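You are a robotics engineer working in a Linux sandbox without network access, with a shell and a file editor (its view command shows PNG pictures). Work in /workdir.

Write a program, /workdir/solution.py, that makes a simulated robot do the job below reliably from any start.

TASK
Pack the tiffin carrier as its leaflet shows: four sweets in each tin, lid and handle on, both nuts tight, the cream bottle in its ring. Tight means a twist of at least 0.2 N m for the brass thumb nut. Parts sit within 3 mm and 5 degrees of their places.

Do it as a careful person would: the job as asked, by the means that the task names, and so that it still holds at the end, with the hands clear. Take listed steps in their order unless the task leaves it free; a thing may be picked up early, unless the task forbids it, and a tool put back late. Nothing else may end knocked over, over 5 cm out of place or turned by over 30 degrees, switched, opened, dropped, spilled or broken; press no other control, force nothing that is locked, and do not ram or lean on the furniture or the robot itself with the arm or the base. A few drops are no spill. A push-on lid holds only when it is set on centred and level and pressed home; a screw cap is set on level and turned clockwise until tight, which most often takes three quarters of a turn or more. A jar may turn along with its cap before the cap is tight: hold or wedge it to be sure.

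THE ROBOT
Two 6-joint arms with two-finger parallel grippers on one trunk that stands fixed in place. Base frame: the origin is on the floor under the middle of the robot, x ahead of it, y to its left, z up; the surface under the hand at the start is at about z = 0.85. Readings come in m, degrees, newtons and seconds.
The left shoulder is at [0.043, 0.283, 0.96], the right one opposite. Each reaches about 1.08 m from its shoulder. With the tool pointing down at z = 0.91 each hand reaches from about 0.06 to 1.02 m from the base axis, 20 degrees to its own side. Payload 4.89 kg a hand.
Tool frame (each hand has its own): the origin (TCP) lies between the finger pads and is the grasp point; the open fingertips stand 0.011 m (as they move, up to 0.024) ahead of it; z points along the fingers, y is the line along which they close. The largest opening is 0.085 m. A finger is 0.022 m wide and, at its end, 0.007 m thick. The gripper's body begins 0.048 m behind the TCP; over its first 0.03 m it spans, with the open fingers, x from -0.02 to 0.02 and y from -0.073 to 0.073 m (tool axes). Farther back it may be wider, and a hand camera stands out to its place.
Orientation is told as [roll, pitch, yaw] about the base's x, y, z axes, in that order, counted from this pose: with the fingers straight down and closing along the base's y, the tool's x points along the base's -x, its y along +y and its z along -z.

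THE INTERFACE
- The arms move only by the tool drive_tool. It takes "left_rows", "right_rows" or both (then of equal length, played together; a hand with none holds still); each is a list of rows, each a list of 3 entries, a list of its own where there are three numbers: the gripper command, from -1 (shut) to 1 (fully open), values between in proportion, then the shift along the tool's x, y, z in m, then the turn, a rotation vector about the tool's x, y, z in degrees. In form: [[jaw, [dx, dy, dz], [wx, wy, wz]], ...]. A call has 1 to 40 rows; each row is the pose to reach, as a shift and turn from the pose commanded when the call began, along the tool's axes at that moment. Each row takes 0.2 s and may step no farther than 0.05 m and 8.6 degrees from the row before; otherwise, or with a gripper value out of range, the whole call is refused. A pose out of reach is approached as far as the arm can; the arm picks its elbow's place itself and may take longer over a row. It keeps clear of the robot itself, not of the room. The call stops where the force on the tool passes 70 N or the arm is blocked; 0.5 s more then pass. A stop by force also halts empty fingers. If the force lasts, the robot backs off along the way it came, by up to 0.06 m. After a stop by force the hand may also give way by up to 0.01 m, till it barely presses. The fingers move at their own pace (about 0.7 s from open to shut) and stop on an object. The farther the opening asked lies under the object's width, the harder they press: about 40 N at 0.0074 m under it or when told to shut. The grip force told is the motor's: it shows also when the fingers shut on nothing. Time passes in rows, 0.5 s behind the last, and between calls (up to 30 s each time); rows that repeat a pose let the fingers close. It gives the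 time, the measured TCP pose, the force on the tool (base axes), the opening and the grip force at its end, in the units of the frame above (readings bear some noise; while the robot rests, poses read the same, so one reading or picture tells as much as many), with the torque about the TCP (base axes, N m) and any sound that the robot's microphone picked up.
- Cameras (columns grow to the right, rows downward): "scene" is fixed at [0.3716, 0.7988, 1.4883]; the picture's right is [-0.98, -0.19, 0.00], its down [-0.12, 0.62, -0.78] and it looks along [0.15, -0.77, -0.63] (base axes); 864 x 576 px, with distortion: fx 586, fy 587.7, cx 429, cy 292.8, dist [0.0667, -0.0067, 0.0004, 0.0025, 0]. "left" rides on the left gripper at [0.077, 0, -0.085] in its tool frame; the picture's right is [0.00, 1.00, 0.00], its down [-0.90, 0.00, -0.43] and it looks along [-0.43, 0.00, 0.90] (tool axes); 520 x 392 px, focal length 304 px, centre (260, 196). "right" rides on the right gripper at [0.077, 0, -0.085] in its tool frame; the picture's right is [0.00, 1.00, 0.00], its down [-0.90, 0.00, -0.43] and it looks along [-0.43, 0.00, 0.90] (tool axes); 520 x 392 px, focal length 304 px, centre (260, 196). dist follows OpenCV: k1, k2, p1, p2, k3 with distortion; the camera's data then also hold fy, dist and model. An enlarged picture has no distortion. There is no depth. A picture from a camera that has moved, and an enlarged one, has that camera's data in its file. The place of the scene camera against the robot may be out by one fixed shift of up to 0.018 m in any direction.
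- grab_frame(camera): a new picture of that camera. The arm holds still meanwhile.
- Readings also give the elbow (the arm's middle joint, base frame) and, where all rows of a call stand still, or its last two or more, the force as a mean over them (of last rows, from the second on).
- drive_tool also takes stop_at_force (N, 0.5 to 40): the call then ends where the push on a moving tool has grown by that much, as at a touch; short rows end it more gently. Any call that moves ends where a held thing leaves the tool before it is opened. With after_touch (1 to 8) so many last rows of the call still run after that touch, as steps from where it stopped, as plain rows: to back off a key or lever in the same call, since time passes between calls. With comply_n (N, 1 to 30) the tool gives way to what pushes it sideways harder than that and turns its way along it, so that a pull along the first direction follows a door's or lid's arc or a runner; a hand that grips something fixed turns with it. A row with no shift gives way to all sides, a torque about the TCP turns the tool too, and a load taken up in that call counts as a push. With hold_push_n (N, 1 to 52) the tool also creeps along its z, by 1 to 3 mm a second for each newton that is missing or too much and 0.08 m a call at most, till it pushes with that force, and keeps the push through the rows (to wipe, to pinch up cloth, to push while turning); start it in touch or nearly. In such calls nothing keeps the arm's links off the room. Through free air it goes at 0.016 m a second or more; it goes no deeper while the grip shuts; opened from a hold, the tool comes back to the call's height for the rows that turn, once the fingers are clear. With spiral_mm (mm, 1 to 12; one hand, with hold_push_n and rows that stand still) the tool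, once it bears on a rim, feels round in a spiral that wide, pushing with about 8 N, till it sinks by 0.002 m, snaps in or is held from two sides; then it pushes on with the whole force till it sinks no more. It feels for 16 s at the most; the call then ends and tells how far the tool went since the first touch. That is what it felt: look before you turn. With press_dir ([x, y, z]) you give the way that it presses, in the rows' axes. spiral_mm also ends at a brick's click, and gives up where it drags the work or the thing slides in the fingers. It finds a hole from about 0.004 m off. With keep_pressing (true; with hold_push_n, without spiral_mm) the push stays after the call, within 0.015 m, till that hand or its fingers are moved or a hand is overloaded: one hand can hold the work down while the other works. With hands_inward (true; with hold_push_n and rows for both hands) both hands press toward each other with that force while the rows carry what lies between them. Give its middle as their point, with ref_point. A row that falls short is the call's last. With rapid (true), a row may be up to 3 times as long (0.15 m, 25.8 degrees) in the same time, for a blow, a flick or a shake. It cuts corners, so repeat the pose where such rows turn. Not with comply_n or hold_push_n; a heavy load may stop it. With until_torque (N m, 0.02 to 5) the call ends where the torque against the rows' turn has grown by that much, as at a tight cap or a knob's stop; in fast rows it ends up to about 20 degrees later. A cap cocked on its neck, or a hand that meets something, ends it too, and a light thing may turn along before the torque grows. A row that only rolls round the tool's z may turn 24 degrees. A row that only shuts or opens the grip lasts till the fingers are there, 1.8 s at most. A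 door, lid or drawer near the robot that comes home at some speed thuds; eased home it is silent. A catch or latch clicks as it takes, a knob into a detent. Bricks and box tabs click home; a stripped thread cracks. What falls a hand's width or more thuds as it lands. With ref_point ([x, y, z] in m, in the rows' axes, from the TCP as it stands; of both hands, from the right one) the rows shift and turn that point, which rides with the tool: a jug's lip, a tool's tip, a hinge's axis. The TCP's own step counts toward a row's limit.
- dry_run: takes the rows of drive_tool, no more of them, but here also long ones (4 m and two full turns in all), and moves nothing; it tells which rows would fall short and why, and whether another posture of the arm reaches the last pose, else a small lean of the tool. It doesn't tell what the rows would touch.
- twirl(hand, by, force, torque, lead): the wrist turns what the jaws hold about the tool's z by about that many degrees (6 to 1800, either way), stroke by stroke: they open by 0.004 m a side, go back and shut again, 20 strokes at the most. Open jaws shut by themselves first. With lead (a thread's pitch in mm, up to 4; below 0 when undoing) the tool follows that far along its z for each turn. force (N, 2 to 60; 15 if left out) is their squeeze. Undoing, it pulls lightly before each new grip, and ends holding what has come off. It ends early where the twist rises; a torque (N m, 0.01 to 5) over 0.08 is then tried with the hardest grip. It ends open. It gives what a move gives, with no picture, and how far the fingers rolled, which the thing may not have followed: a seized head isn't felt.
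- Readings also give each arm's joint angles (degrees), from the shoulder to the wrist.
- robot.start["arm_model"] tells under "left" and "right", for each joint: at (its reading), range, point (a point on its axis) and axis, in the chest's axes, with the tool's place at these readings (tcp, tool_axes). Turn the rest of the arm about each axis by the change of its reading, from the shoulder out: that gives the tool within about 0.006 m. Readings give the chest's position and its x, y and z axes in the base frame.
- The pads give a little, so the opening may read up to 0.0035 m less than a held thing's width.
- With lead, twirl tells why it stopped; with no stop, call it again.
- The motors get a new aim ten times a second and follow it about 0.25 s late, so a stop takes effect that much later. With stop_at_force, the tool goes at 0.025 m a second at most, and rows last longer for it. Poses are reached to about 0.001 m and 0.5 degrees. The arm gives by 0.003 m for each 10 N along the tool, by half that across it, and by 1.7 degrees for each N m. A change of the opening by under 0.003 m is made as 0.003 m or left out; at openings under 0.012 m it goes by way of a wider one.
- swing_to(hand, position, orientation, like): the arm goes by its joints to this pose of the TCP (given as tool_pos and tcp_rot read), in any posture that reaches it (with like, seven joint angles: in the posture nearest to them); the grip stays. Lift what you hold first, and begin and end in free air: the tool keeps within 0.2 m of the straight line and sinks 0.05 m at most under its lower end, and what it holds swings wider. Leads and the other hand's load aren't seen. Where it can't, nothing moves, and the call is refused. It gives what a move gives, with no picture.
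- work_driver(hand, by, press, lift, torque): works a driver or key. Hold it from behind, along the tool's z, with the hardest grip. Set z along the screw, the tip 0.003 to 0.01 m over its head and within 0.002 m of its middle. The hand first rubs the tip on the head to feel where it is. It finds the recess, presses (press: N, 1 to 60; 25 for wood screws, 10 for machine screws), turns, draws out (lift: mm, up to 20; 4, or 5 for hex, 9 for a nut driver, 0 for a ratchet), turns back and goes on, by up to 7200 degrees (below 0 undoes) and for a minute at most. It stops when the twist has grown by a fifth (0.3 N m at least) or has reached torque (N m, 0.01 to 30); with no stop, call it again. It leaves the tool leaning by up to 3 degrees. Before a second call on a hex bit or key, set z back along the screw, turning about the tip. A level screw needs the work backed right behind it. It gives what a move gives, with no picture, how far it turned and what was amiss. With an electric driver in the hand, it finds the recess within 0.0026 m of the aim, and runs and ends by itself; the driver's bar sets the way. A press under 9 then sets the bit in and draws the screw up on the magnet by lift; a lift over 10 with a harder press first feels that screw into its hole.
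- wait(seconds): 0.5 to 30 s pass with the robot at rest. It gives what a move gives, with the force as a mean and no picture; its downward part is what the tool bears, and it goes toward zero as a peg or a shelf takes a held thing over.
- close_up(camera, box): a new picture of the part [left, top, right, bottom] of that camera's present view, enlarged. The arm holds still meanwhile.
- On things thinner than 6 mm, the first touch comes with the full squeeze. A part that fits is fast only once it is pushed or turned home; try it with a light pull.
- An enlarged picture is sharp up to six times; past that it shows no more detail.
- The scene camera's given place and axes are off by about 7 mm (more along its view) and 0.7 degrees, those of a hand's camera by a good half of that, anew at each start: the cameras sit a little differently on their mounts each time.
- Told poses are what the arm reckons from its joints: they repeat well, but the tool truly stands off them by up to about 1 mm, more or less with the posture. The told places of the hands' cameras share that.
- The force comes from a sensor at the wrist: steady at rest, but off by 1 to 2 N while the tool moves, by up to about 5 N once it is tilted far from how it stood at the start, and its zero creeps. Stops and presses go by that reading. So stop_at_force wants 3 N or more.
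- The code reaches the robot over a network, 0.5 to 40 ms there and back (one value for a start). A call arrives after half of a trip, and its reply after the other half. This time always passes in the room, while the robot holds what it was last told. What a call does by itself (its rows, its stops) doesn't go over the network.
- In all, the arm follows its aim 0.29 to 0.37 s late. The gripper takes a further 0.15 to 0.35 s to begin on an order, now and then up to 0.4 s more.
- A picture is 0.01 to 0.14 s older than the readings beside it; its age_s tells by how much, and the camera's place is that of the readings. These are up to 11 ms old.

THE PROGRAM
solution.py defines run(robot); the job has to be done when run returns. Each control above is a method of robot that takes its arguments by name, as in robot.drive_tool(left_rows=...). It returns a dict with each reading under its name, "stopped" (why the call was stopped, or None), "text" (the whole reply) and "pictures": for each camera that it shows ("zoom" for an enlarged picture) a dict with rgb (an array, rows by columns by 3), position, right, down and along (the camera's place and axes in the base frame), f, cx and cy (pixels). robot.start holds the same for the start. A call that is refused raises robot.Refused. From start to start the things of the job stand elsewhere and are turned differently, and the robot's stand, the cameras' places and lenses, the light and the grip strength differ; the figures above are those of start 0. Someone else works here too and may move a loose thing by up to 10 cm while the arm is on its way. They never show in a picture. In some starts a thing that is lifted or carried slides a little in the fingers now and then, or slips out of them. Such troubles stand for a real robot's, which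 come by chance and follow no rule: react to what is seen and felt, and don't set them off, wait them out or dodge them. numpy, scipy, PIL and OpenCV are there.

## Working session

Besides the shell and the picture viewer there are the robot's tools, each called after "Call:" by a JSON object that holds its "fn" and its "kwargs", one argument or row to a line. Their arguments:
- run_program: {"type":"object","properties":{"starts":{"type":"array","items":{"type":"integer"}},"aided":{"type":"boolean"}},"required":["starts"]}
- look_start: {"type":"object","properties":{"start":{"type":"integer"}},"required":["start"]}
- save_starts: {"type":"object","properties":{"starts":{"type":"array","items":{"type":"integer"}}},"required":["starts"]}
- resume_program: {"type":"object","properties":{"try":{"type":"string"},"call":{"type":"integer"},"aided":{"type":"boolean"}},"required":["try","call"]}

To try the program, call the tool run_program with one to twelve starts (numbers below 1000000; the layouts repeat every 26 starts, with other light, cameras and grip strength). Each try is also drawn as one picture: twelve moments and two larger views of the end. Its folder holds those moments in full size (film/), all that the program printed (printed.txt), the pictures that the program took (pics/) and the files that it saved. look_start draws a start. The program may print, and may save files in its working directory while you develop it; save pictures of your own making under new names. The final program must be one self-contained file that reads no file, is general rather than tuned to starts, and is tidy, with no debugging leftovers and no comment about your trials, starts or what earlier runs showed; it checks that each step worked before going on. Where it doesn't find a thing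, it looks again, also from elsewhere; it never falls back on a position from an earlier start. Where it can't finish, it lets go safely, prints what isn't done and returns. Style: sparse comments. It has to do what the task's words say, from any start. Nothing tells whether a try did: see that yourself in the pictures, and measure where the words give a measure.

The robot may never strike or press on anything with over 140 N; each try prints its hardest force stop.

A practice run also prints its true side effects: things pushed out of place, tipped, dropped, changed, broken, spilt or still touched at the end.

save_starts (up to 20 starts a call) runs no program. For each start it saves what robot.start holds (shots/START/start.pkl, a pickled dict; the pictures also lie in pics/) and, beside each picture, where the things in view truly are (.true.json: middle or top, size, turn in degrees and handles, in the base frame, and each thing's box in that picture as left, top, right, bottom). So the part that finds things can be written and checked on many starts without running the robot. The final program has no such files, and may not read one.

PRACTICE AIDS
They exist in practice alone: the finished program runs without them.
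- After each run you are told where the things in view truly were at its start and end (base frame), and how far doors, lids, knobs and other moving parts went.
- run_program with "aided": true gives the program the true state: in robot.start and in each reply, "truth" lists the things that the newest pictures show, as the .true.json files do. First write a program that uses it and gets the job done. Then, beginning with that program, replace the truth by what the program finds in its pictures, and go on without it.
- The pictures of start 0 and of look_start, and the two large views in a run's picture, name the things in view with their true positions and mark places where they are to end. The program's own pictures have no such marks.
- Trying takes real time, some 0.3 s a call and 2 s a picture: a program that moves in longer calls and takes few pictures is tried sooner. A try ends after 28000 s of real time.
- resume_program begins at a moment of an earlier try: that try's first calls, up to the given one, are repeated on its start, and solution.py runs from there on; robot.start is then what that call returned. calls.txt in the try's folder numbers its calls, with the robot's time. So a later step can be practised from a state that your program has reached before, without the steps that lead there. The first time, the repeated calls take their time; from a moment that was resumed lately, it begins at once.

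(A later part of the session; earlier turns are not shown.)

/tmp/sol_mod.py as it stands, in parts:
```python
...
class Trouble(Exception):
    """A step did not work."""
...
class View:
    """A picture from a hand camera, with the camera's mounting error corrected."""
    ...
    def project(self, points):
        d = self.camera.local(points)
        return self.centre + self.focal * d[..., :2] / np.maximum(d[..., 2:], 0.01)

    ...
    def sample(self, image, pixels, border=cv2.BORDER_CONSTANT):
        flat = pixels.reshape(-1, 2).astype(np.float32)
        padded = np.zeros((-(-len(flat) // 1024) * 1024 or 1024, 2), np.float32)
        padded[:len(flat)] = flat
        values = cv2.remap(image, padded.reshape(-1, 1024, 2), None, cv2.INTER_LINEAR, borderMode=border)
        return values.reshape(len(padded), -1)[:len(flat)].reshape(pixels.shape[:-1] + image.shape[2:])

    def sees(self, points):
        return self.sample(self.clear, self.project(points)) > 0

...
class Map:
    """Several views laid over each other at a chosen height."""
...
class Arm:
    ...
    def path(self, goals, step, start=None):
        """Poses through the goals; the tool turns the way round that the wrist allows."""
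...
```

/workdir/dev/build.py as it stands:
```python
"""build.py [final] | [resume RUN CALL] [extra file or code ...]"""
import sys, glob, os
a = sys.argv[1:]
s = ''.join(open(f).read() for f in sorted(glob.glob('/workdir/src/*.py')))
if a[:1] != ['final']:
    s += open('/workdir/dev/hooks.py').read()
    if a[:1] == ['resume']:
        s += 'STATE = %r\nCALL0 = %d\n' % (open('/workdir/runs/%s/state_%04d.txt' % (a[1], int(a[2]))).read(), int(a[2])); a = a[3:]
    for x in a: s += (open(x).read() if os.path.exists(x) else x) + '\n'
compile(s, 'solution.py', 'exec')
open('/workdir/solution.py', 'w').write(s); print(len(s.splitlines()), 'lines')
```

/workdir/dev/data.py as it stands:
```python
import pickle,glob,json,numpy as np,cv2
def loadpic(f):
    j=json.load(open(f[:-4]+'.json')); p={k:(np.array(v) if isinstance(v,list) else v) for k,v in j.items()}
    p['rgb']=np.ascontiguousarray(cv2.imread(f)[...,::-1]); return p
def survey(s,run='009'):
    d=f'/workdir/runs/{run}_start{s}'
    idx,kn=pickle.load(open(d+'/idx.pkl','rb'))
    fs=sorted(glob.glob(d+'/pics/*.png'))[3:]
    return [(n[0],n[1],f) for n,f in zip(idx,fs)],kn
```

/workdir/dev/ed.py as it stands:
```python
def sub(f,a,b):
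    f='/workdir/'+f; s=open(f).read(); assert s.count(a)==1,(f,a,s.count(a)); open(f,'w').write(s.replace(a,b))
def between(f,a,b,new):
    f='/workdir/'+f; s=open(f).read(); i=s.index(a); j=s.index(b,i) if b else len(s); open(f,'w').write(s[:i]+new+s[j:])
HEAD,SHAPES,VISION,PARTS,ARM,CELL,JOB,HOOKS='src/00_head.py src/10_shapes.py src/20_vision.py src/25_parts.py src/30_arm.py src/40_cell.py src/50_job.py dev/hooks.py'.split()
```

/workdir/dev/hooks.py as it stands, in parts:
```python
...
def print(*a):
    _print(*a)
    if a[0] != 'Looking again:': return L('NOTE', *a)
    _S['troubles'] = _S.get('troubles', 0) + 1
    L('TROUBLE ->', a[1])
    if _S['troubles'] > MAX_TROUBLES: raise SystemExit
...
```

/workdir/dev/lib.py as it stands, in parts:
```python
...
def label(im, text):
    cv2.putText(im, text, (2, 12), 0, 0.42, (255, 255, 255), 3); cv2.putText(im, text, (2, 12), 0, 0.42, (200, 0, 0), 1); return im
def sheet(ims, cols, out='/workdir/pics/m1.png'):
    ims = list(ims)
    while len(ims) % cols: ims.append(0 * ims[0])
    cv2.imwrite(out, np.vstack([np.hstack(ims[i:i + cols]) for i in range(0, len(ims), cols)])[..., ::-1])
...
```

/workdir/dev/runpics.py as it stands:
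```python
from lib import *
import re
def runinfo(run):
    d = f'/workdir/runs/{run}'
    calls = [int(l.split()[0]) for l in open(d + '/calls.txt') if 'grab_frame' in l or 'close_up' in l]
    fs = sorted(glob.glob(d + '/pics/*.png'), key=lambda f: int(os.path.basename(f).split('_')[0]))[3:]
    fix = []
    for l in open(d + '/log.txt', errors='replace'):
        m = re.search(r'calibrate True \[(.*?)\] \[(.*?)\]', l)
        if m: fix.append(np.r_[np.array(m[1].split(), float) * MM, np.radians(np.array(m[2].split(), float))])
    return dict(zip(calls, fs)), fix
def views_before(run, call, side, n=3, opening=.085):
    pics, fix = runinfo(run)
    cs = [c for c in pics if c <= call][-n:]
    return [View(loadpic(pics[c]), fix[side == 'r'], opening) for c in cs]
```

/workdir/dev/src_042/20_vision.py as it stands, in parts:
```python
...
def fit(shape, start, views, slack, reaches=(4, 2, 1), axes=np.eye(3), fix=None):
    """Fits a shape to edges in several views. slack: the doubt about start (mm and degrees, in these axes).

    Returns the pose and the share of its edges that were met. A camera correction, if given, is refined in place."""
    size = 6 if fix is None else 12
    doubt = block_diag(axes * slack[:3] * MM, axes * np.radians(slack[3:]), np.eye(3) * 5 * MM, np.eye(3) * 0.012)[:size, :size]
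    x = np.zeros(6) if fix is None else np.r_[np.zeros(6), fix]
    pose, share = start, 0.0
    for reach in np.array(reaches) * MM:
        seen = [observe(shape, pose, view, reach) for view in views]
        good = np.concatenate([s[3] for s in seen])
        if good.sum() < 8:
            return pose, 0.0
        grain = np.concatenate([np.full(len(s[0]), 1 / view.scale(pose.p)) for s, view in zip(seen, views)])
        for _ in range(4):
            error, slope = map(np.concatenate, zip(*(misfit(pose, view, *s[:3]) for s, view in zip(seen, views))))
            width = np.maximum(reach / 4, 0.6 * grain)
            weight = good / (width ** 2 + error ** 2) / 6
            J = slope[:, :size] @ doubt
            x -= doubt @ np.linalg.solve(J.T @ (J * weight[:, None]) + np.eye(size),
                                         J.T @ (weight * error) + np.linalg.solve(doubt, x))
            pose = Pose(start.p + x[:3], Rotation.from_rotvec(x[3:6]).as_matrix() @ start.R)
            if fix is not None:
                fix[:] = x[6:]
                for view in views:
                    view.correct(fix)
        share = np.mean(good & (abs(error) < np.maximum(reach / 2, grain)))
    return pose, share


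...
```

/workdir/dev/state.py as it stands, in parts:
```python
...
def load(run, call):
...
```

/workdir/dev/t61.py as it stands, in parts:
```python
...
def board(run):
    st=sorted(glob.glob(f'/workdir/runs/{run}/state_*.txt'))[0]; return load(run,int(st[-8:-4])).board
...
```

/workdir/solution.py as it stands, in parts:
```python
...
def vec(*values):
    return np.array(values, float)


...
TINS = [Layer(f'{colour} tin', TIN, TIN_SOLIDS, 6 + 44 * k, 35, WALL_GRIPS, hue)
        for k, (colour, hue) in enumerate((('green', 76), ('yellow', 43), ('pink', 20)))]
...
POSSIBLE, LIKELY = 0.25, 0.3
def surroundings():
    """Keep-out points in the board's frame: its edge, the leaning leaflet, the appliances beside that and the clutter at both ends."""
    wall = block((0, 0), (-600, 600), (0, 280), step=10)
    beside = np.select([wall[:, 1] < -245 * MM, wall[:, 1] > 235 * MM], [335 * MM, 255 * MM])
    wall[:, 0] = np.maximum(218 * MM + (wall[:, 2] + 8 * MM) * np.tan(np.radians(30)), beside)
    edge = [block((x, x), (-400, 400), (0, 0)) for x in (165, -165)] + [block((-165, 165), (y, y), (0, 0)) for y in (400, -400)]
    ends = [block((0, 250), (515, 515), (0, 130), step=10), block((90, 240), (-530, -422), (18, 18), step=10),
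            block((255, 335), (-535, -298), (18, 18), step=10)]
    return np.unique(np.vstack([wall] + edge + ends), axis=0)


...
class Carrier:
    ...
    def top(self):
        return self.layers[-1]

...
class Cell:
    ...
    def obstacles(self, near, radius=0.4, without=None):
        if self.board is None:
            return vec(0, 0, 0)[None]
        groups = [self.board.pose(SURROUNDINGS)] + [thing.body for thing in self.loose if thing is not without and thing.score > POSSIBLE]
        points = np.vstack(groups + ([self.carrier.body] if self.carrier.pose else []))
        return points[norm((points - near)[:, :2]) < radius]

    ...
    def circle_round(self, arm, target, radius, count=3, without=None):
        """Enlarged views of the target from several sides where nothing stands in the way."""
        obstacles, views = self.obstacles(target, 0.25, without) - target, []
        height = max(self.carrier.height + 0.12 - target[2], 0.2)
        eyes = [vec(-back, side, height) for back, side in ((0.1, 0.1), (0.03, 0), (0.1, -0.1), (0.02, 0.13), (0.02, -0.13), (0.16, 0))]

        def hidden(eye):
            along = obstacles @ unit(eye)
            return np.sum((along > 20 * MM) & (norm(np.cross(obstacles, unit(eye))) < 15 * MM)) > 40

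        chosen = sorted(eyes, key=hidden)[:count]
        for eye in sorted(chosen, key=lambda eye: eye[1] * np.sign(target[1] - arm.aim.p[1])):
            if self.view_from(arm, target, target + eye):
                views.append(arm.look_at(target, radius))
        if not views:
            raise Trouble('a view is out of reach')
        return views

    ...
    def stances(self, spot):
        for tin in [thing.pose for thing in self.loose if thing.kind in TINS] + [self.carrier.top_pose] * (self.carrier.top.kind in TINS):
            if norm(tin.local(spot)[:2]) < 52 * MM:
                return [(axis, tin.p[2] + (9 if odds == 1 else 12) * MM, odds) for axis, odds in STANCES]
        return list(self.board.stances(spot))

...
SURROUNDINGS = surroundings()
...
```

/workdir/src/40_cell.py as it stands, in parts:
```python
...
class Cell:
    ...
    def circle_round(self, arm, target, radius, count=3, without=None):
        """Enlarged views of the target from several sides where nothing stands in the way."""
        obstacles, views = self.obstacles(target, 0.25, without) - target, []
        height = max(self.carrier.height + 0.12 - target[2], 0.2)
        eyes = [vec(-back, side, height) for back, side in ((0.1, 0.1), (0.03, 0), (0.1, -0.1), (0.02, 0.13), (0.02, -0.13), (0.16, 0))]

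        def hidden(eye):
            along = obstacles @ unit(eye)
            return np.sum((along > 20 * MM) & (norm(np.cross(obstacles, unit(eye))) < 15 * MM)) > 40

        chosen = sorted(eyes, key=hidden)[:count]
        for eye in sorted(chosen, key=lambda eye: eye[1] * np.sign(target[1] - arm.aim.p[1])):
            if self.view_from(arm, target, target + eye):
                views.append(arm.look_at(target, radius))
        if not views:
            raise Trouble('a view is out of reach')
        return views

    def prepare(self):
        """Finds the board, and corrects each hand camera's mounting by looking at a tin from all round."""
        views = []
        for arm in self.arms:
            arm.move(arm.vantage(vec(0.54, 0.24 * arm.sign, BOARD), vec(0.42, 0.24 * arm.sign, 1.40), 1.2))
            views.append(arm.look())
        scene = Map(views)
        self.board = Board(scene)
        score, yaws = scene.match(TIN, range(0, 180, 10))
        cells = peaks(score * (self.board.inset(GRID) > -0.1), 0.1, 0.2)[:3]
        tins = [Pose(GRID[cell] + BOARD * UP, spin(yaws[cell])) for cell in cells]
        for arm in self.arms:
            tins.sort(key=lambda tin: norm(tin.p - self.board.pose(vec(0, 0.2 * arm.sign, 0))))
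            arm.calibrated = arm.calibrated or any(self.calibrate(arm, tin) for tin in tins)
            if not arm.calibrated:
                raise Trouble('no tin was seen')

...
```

```bash
cd /workdir; for s in 250 239 245; do echo "== $s"; sed -n '/DROP/,$p' runs/046_start$s/log.txt | grep -E "DROP|seek|set_aside|TROUBLE|trouble|check_layer|exit|Error|fit inspect|survey|fit find" | cut -c1-150 | head -24; done; echo "== 243"; grep -B12 -m1 TROUBLE runs/046_start243/log.txt | cut -c1-150;  sed -n '/TROUBLE/,$p' runs/046_start243/log.txt | grep -E "seek|set_aside|check_layer|exit" | cut -c1-150
```

```text
== 250
[295 315] DROP (413.2 -79.8 922.0 t24.0 y90.1)
[296 317] TROUBLE -> dropped
[386 342]  fit find (677.1 21.5 994.0 t0.5 y88.1) moved [-0.1 -0.1 -0.1] 0.2 share 0.73
[386 342]  fit find (417.5 -80.2 862.4 t17.6 y90.3) moved [0.  0.  0.1] 0.1 share 0.80
[386 342] survey coc 59 58 57 43/86 | gol 52 52 48 44 20/83 | flo 54 54 49/84 27/23 | thu 62 61 | cre 66 | han 100/18 cpu 36.3
[403 385]  fit inspect (417.4 -80.6 863.1 t17.7 y90.3) moved [-0.  0. -0.] 0.1 share 0.87
[405 385] seek right handle (417.4 -80.6 863.1 t17.7 y90.3) hold [367. -81. 871.] yaw -180 lean [  1. -48.   0.] cpu 0.7
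[418 414] set_aside (622.0 237.6 860.8 t0.0 y-74.8) cpu 0.3
[431 433]  fit inspect (622.0 238.2 857.3 t0.3 y-74.8) moved [ 0.  -0.  -0.1] 0.0 share 0.92
[431 433] seek left handle (622.0 238.2 857.3 t0.3 y-74.8) hold [622. 238. 913.] yaw -75 lean [-0. -0.  0.] cpu 0.7
[455 466]  fit check_layer (676.4 21.2 1003.6 t0.8 y87.8) moved [-0.7 -0.8 -0.6] 0.8 share 0.86
[455 466] exit
== 239
[298 320] DROP (413.5 -180.6 922.9 t23.6 y90.0)
[299 322] TROUBLE -> dropped
[391 344]  fit find (616.7 -71.1 993.5 t0.7 y90.4) moved [0.  0.1 0.1] 0.1 share 0.71
[391 344]  fit find (421.7 -175.0 862.3 t17.4 y95.0) moved [0. 0. 0.] 0.0 share 0.91
[391 344] survey coc 58 57 55 51 | gol 45 44 32/24 27/87 | flo 57 53 49 37 | thu 64 62 | cre 64 26/87 21/87 | han 100/17 cpu 35.6
[406 388]  fit inspect (422.1 -175.1 862.8 t17.8 y95.1) moved [ 0. -0.  0.] 0.1 share 0.91
[407 390] trouble in seek the next part was not found where it can be taken
[407 390] TROUBLE -> the next part was not found where it can be taken
[497 413]  fit find (616.2 -71.0 994.1 t0.1 y90.0) moved [-0.   0.1 -0.3] 0.2 share 0.56
[497 413]  fit find (421.1 -173.0 859.1 t16.7 y95.0) moved [-0.1  0.1 -0.6] 0.6 share 0.80
[497 413] survey coc 58 51 51 49 | gol 50 44/23 43 27 | flo 54 49 46 43 | thu 66 63 | cre 74 | han 100/17 cpu 34.1
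[516 457]  fit inspect (421.6 -173.9 863.1 t17.7 y95.1) moved [ 0.  -0.   0.5] 0.5 share 0.91
[530 457] seek left handle (421.6 -173.9 863.1 t17.7 y95.1) hold [ 375. -178.  873.] yaw -175 lean [  3. -33.   0.] cpu 1.8
[543 490] set_aside (640.1 160.0 860.6 t0.4 y-0.2) cpu 0.4
[556 503]  fit inspect (640.7 160.0 859.8 t4.6 y-0.5) moved [ 0.  -0.1  0.1] 0.3 share 0.86
[556 503] seek left handle (640.7 160.0 859.8 t4.6 y-0.5) hold [641. 207. 878.] yaw 90 lean [-35.   0.   0.] cpu 0.6
[568 528] set_aside (632.2 164.6 860.9 t0.0 y-120.0) cpu 0.3
[581 540]  fit inspect (632.0 163.5 858.2 t0.7 y-119.5) moved [ 0.  -0.  -0.1] 0.0 share 0.90
[581 540] seek left handle (632.0 163.5 858.2 t0.7 y-119.5) hold [632. 164. 914.] yaw -120 lean [-1. -0.  0.] cpu 0.6
[602 571]  fit check_layer (615.4 -70.5 1004.2 t0.5 y89.8) moved [-0.6 -0.5 -0. ] 0.5 share 0.87
[602 571] exit
== 245
[298 318] DROP (485.4 -38.4 931.3 t40.9 y98.4)
[299 321] TROUBLE -> dropped
[390 344]  fit find (715.9 30.3 994.2 t0.2 y90.2) moved [ 0.  -0.   0.1] 0.0 share 0.69
[390 344]  fit find (524.5 -32.6 861.7 t13.1 y100.4) moved [-0.1 -0.  -0.3] 0.6 share 0.71
[390 344] survey coc 67/21 60 58 57 | gol 54 54 48 29 24/86 22/25 | flo 63/24 59 57 28 | thu 61 55 | cre 71 22/86 | han 100/13 cpu 38.5
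[406 386]  fit inspect (524.4 -32.7 862.8 t13.9 y100.4) moved [0.  0.  0.2] 0.2 share 0.86
[410 386] seek right handle (524.4 -32.7 862.8 t13.9 y100.4) hold [473. -42. 876.] yaw -170 lean [  8. -43.   0.] cpu 0.8
[423 417] set_aside (731.6 249.9 862.3 t0.0 y-90.1) cpu 0.3
[438 435]  fit inspect (731.7 250.5 858.0 t0.4 y-90.1) moved [ 0.  -0.  -0.1] 0.0 share 0.99
[438 435] seek left handle (731.7 250.5 858.0 t0.4 y-90.1) hold [731. 250. 914.] yaw -90 lean [ 0. -0.  0.] cpu 0.6
[460 465]  fit check_layer (716.3 31.0 1004.1 t0.8 y89.8) moved [ 0.4  0.3 -0.1] 0.8 share 0.89
[460 465] exit
== 243
[282 286]  fit measure (715.3 -119.6 995.0 t0.1 y90.0) moved [-0.1 -0.1  0.1] 0.1 share 0.73
[282 286]  fit measure (715.4 -120.1 858.0 t0.0 y90.1) moved [ 0.  -0.1  0. ] 0.0 share 0.92
[288 292]  fit inspect (677.8 -427.6 857.4 t0.1 y94.6) moved [ 0.  0. -0.] 0.0 share 0.76
[288 292] seek right handle (677.8 -427.6 857.4 t0.1 y94.6) hold [ 678. -428.  913.] yaw -85 lean [-0. -0.  0.] cpu 0.4
[290 296]  fit close_in (677.7 -428.4 857.9 t0.1 y94.7) moved [-0.  -0.7  0.5] 0.1 share 0.99
[292 299] touch right False left [ 0.2 -0.4  0.2] F [ 0.1 -0.4 -0.4] T [0.06 0.02 0.03] cpu 0.0
[293 301] grip right asked 6.0 width 15.5 squeeze 19.2 cpu 0.0
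[295 303]  fit load_seen (677.4 -427.8 917.0 t0.9 y94.9) moved [ 0.1 -0.  -0.1] 0.1 share 0.89
[295 303]  fit load_seen (676.6 -428.5 919.1 t2.5 y94.3) moved [-0.1  0.1  0. ] 0.2 share 0.76
[295 303]  fit load_seen (677.4 -427.7 917.7 t1.4 y94.9) moved [ 0.1 -0.1 -0.3] 0.3 share 0.84
[295 303] regard_load handle (0.6 0.2 56.7 t179.0 y-0.1) w 15.5 sq 19.6 cpu 0.1
[297 311] drive_tool stopped: stopped in row 4 (right hand): the arm was blocked (hand on something outside); the commanded pose is now the measured o
[297 311] TROUBLE -> the right arm did not arrive (stopped in row 4 (right hand): the arm was blocked (hand on something outside); the commanded pose 
[302 322] set_aside (660.3 101.5 859.0 t0.8 y-149.9) cpu 0.1
[407 388] seek right handle (660.6 100.6 858.3 t0.2 y29.8) hold [660. 101. 914.] yaw 30 lean [-0. -0.  0.] cpu 0.8
[442 427]  fit check_layer (722.1 -134.4 1004.3 t0.6 y86.1) moved [-0.8 -0.4  0.1] 0.7 share 0.85
[442 427] exit
```

```bash
cd /workdir; sed -n '295,299p' runs/046_start243/calls.txt | cut -c1-160; ls shots | tr '\n' ' '; cd dev; export OMP_NUM_THREADS=1 OPENBLAS_NUM_THREADS=1; python3 - <<'E'
from ed import *
sub(VISION, """        good = np.concatenate([s[3] for s in seen])
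        if good.sum() < 8:
            return pose, 0.0
""", """        if sum(s[3].sum() for s in seen) < 8:
            return pose, 0.0
        good = np.concatenate([s[3] for s in seen])
""")
sub(CELL, """        scene = Map(views)
        known =""", """        if not views:
            raise Trouble('no view of the board was reached')
        scene = Map(views)
        known =""")
E
awk 'length>132{print FILENAME": "FNR": "length}' ../src/*.py; python3 - <<'E'
from runpics import *
import state
done={}; ims=[]
for d in sorted(glob.glob('/workdir/runs/0[234]*_start*'), reverse=True):
    run=os.path.basename(d); s=int(run.split('start')[1])
    st=sorted(glob.glob(d+'/state_*.txt'))
    if s%26 in done or not st: continue
    try:
        c=int(st[0][-8:-4]); p=state.load(run,c); pics,fix=runinfo(run)
        calls = {int(l.split()[0]): l for l in open(d+'/calls.txt') if l.split()[0].isdigit()}
        vs=[View(loadpic(pics[k]), fix['right' in calls[k]], .085) for k in pics if k<=c and 'grab_frame' in calls[k]]
    except Exception as e: continue
    u,v=np.meshgrid(np.linspace(.25,-.25,360),np.linspace(.30,0,216))
    P=p.board.pose(np.dstack([.218+v*.5,u,v*.866-.008]))
    best=max(vs,key=lambda w:w.sees(P[::6,::6]).mean())
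    done[s%26]=label(np.ascontiguousarray(best.sample(best.rgb,best.project(P))),'%d'%(s%26))
print(sorted(done)); sheet([done[k] for k in sorted(done)],5)
E
```

```text
295 302.6 s close_up
296 309.2 s drive_tool
297 311.1 s drive_tool
298 315.6 s drive_tool
299 315.6 s close_up
0 1 10 11 12 13 14 15 16 17 18 19 2 20 21 22 23 24 25 3 4 5 6 7 8 9 ../src/40_cell.py: 9: 135
../src/40_cell.py: 110: 138
../src/40_cell.py: 162: 136
../src/40_cell.py: 264: 138Traceback (most recent call last):
  File "<stdin>", line 15, in <module>
ValueError: max() iterable argument is empty
```

View /workdir/pics/m1.png

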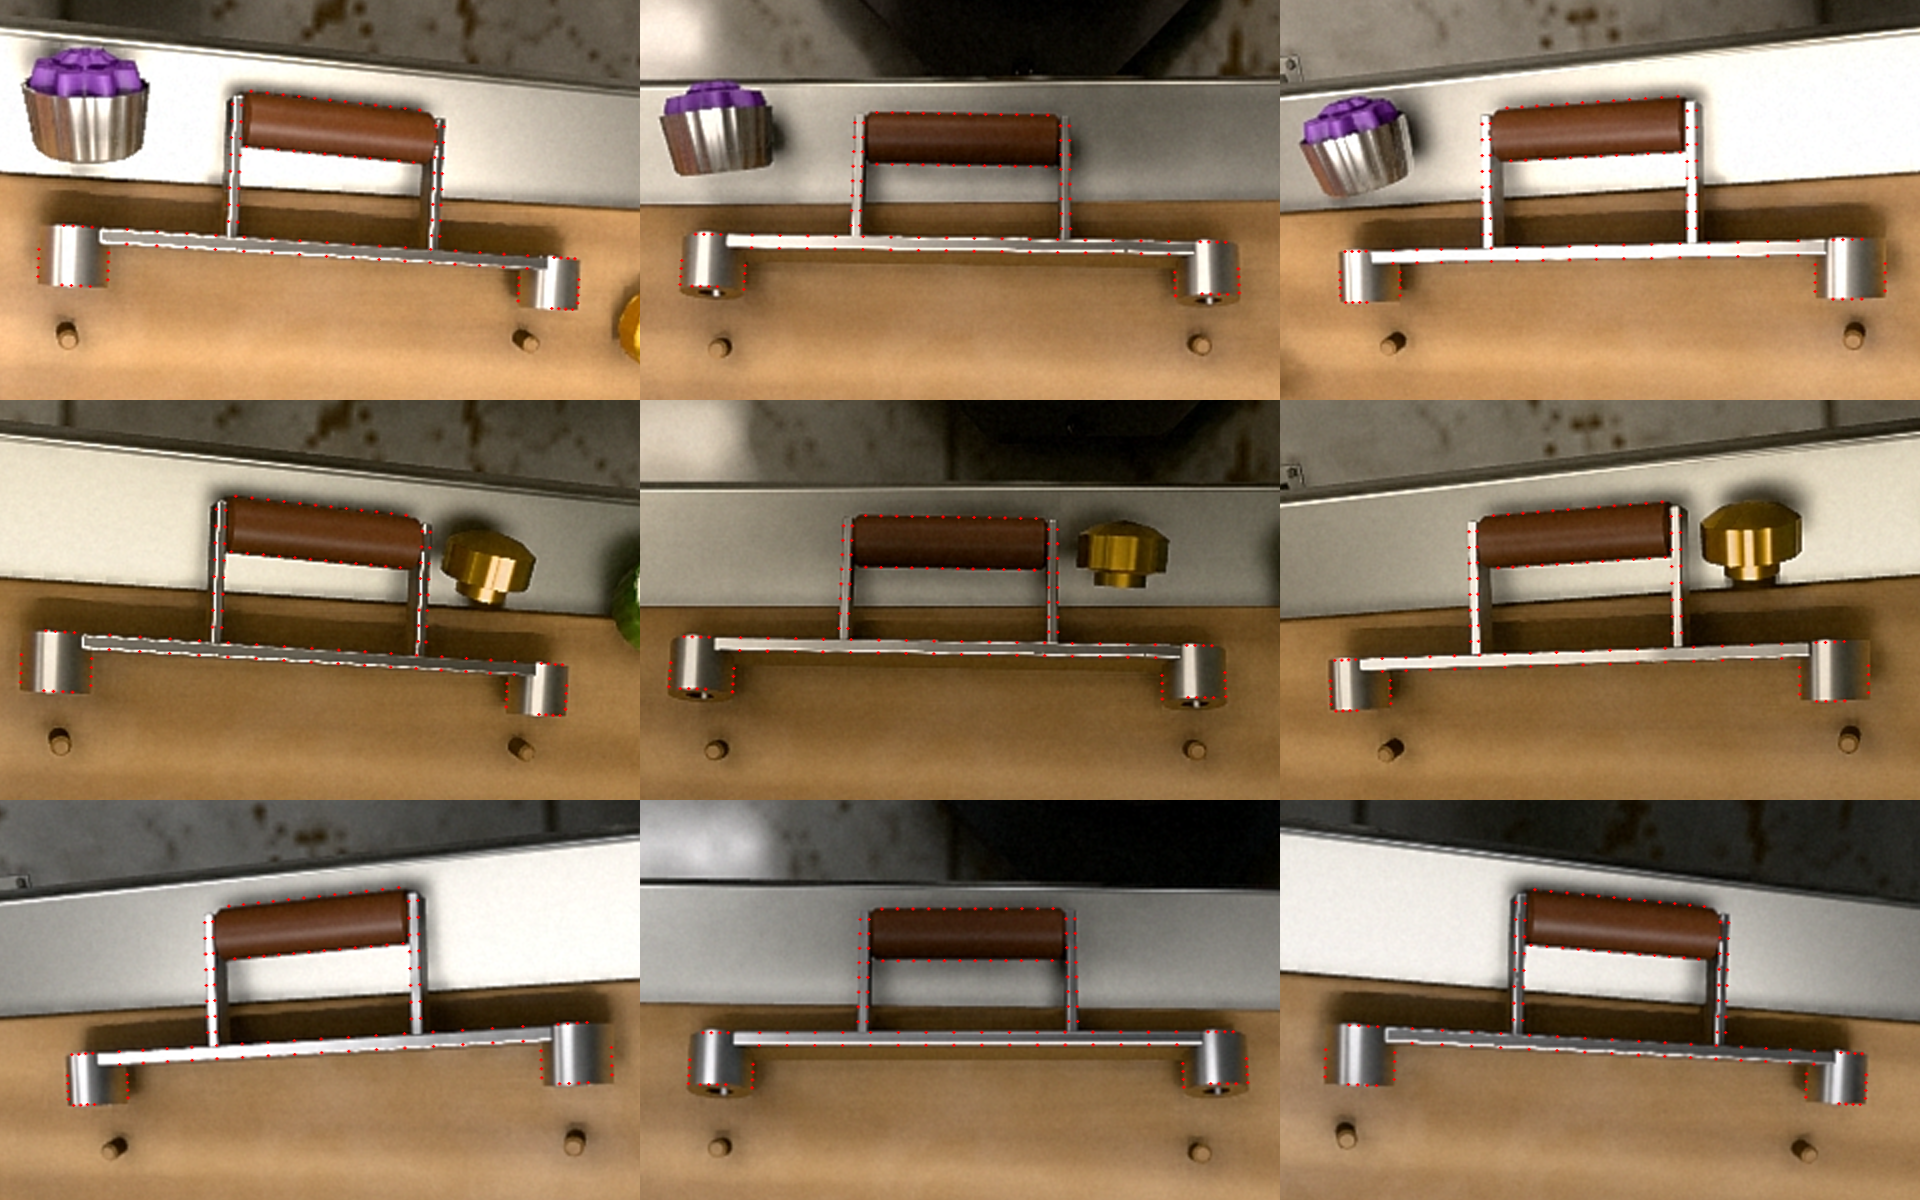

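```bash
cd /workdir/dev; export OMP_NUM_THREADS=1 OPENBLAS_NUM_THREADS=1; ls ../shots/3/pics; python3 - <<'E'
from lib import *
ims=[]
for s in range(26):
    f=glob.glob(f'/workdir/shots/{s}/pics/*scene.png')[0]
    cam=json.load(open(f[:-4]+'.json')); t=json.load(open(f[:-4]+'.true.json')); t=t if isinstance(t,list) else t['things']
    c=np.array([x for x in t if 'frame' in x['name']][0]['centre'])
    pic=pickle.load(open(f'/workdir/shots/{s}/start.pkl','rb'))['pictures']['scene']
    u,v=np.meshgrid(np.linspace(.27,-.27,360),np.linspace(.33,0,220))
    P=np.dstack([c[0]+.0246-.057+.218+v*.5,c[1]+u,.85+v*.866])-pic['position']
    d=P@np.column_stack([pic['right'],pic['down'],pic['along']]); x=d[...,:2]/d[...,2:]; x*=1+.06*(x**2).sum(-1,keepdims=True)
    m=(x*pic['f']+[pic['cx'],pic['cy']]).astype(np.float32)
    ims.append(label(cv2.remap(np.ascontiguousarray(pic['rgb']),m,None,cv2.INTER_CUBIC),str(s)))
sheet(ims,5)
E
```

```text
000_left.json
000_left.png
000_left.true.json
000_right.json
000_right.png
000_right.true.json
000_scene.json
000_scene.png
000_scene.true.json
```

View /workdir/pics/m1.png

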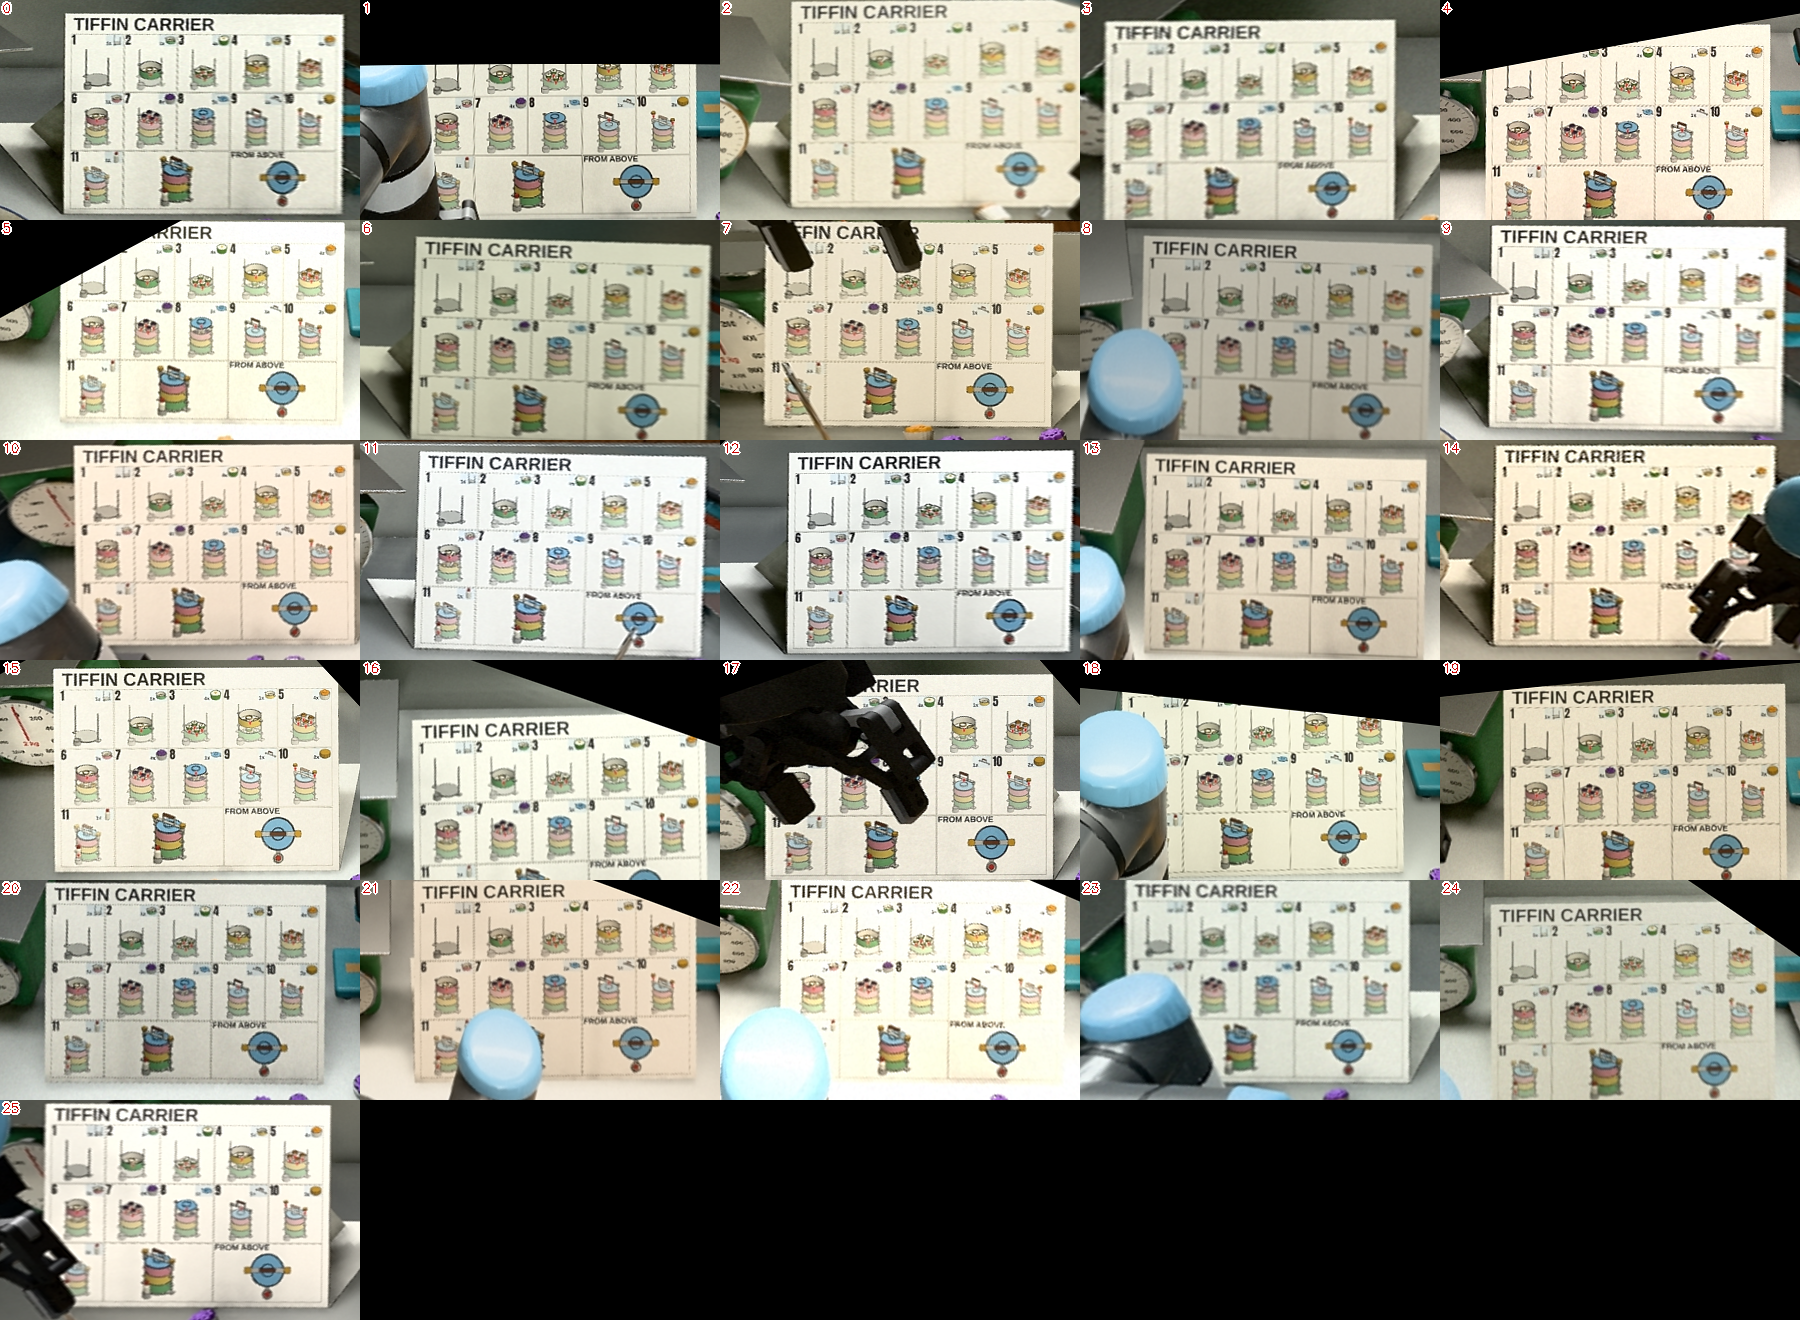

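```bash
cd /workdir/dev; export OMP_NUM_THREADS=1 OPENBLAS_NUM_THREADS=1; python3 - <<'E'
from ed import *
sub(CELL, '''"""Keep-out points in the board's frame: its edge, the leaning leaflet, the appliances beside that and the clutter at both ends."""''', '''"""Keep-out points in the board's frame: its edge, the leaning leaflet, the appliances and the clutter at both ends."""''')
sub(CELL, '''        groups = [self.board.pose(SURROUNDINGS)] + [thing.body for thing in self.loose if thing is not without and thing.score > POSSIBLE]
        points = np.vstack(groups + ([self.carrier.body] if self.carrier.pose else []))
''', '''        bodies = [thing.body for thing in self.loose if thing is not without and thing.score > POSSIBLE]
        points = np.vstack([self.board.pose(SURROUNDINGS)] + bodies + ([self.carrier.body] if self.carrier.pose else []))
''')
sub(CELL, '''        eyes = [vec(-back, side, height) for back, side in ((0.1, 0.1), (0.03, 0), (0.1, -0.1), (0.02, 0.13), (0.02, -0.13), (0.16, 0))]
''', '''        eyes = [vec(-back, side, height)
                for back, side in ((0.1, 0.1), (0.03, 0), (0.1, -0.1), (0.02, 0.13), (0.02, -0.13), (0.16, 0))]
''')
sub(CELL, '''        for tin in [thing.pose for thing in self.loose if thing.kind in TINS] + [self.carrier.top_pose] * (self.carrier.top.kind in TINS):
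''', '''        tins = [thing.pose for thing in self.loose if thing.kind in TINS]
        for tin in tins + [self.carrier.top_pose] * (self.carrier.top.kind in TINS):
''')
E
cd ..; python3 dev/build.py final; python3 -m pyflakes solution.py 2>&1 | head; python3 dev/build.py 'MAX_TROUBLES=7'
```

```text
1948 lines
python3.13: No module named pyflakes
2098 lines
```

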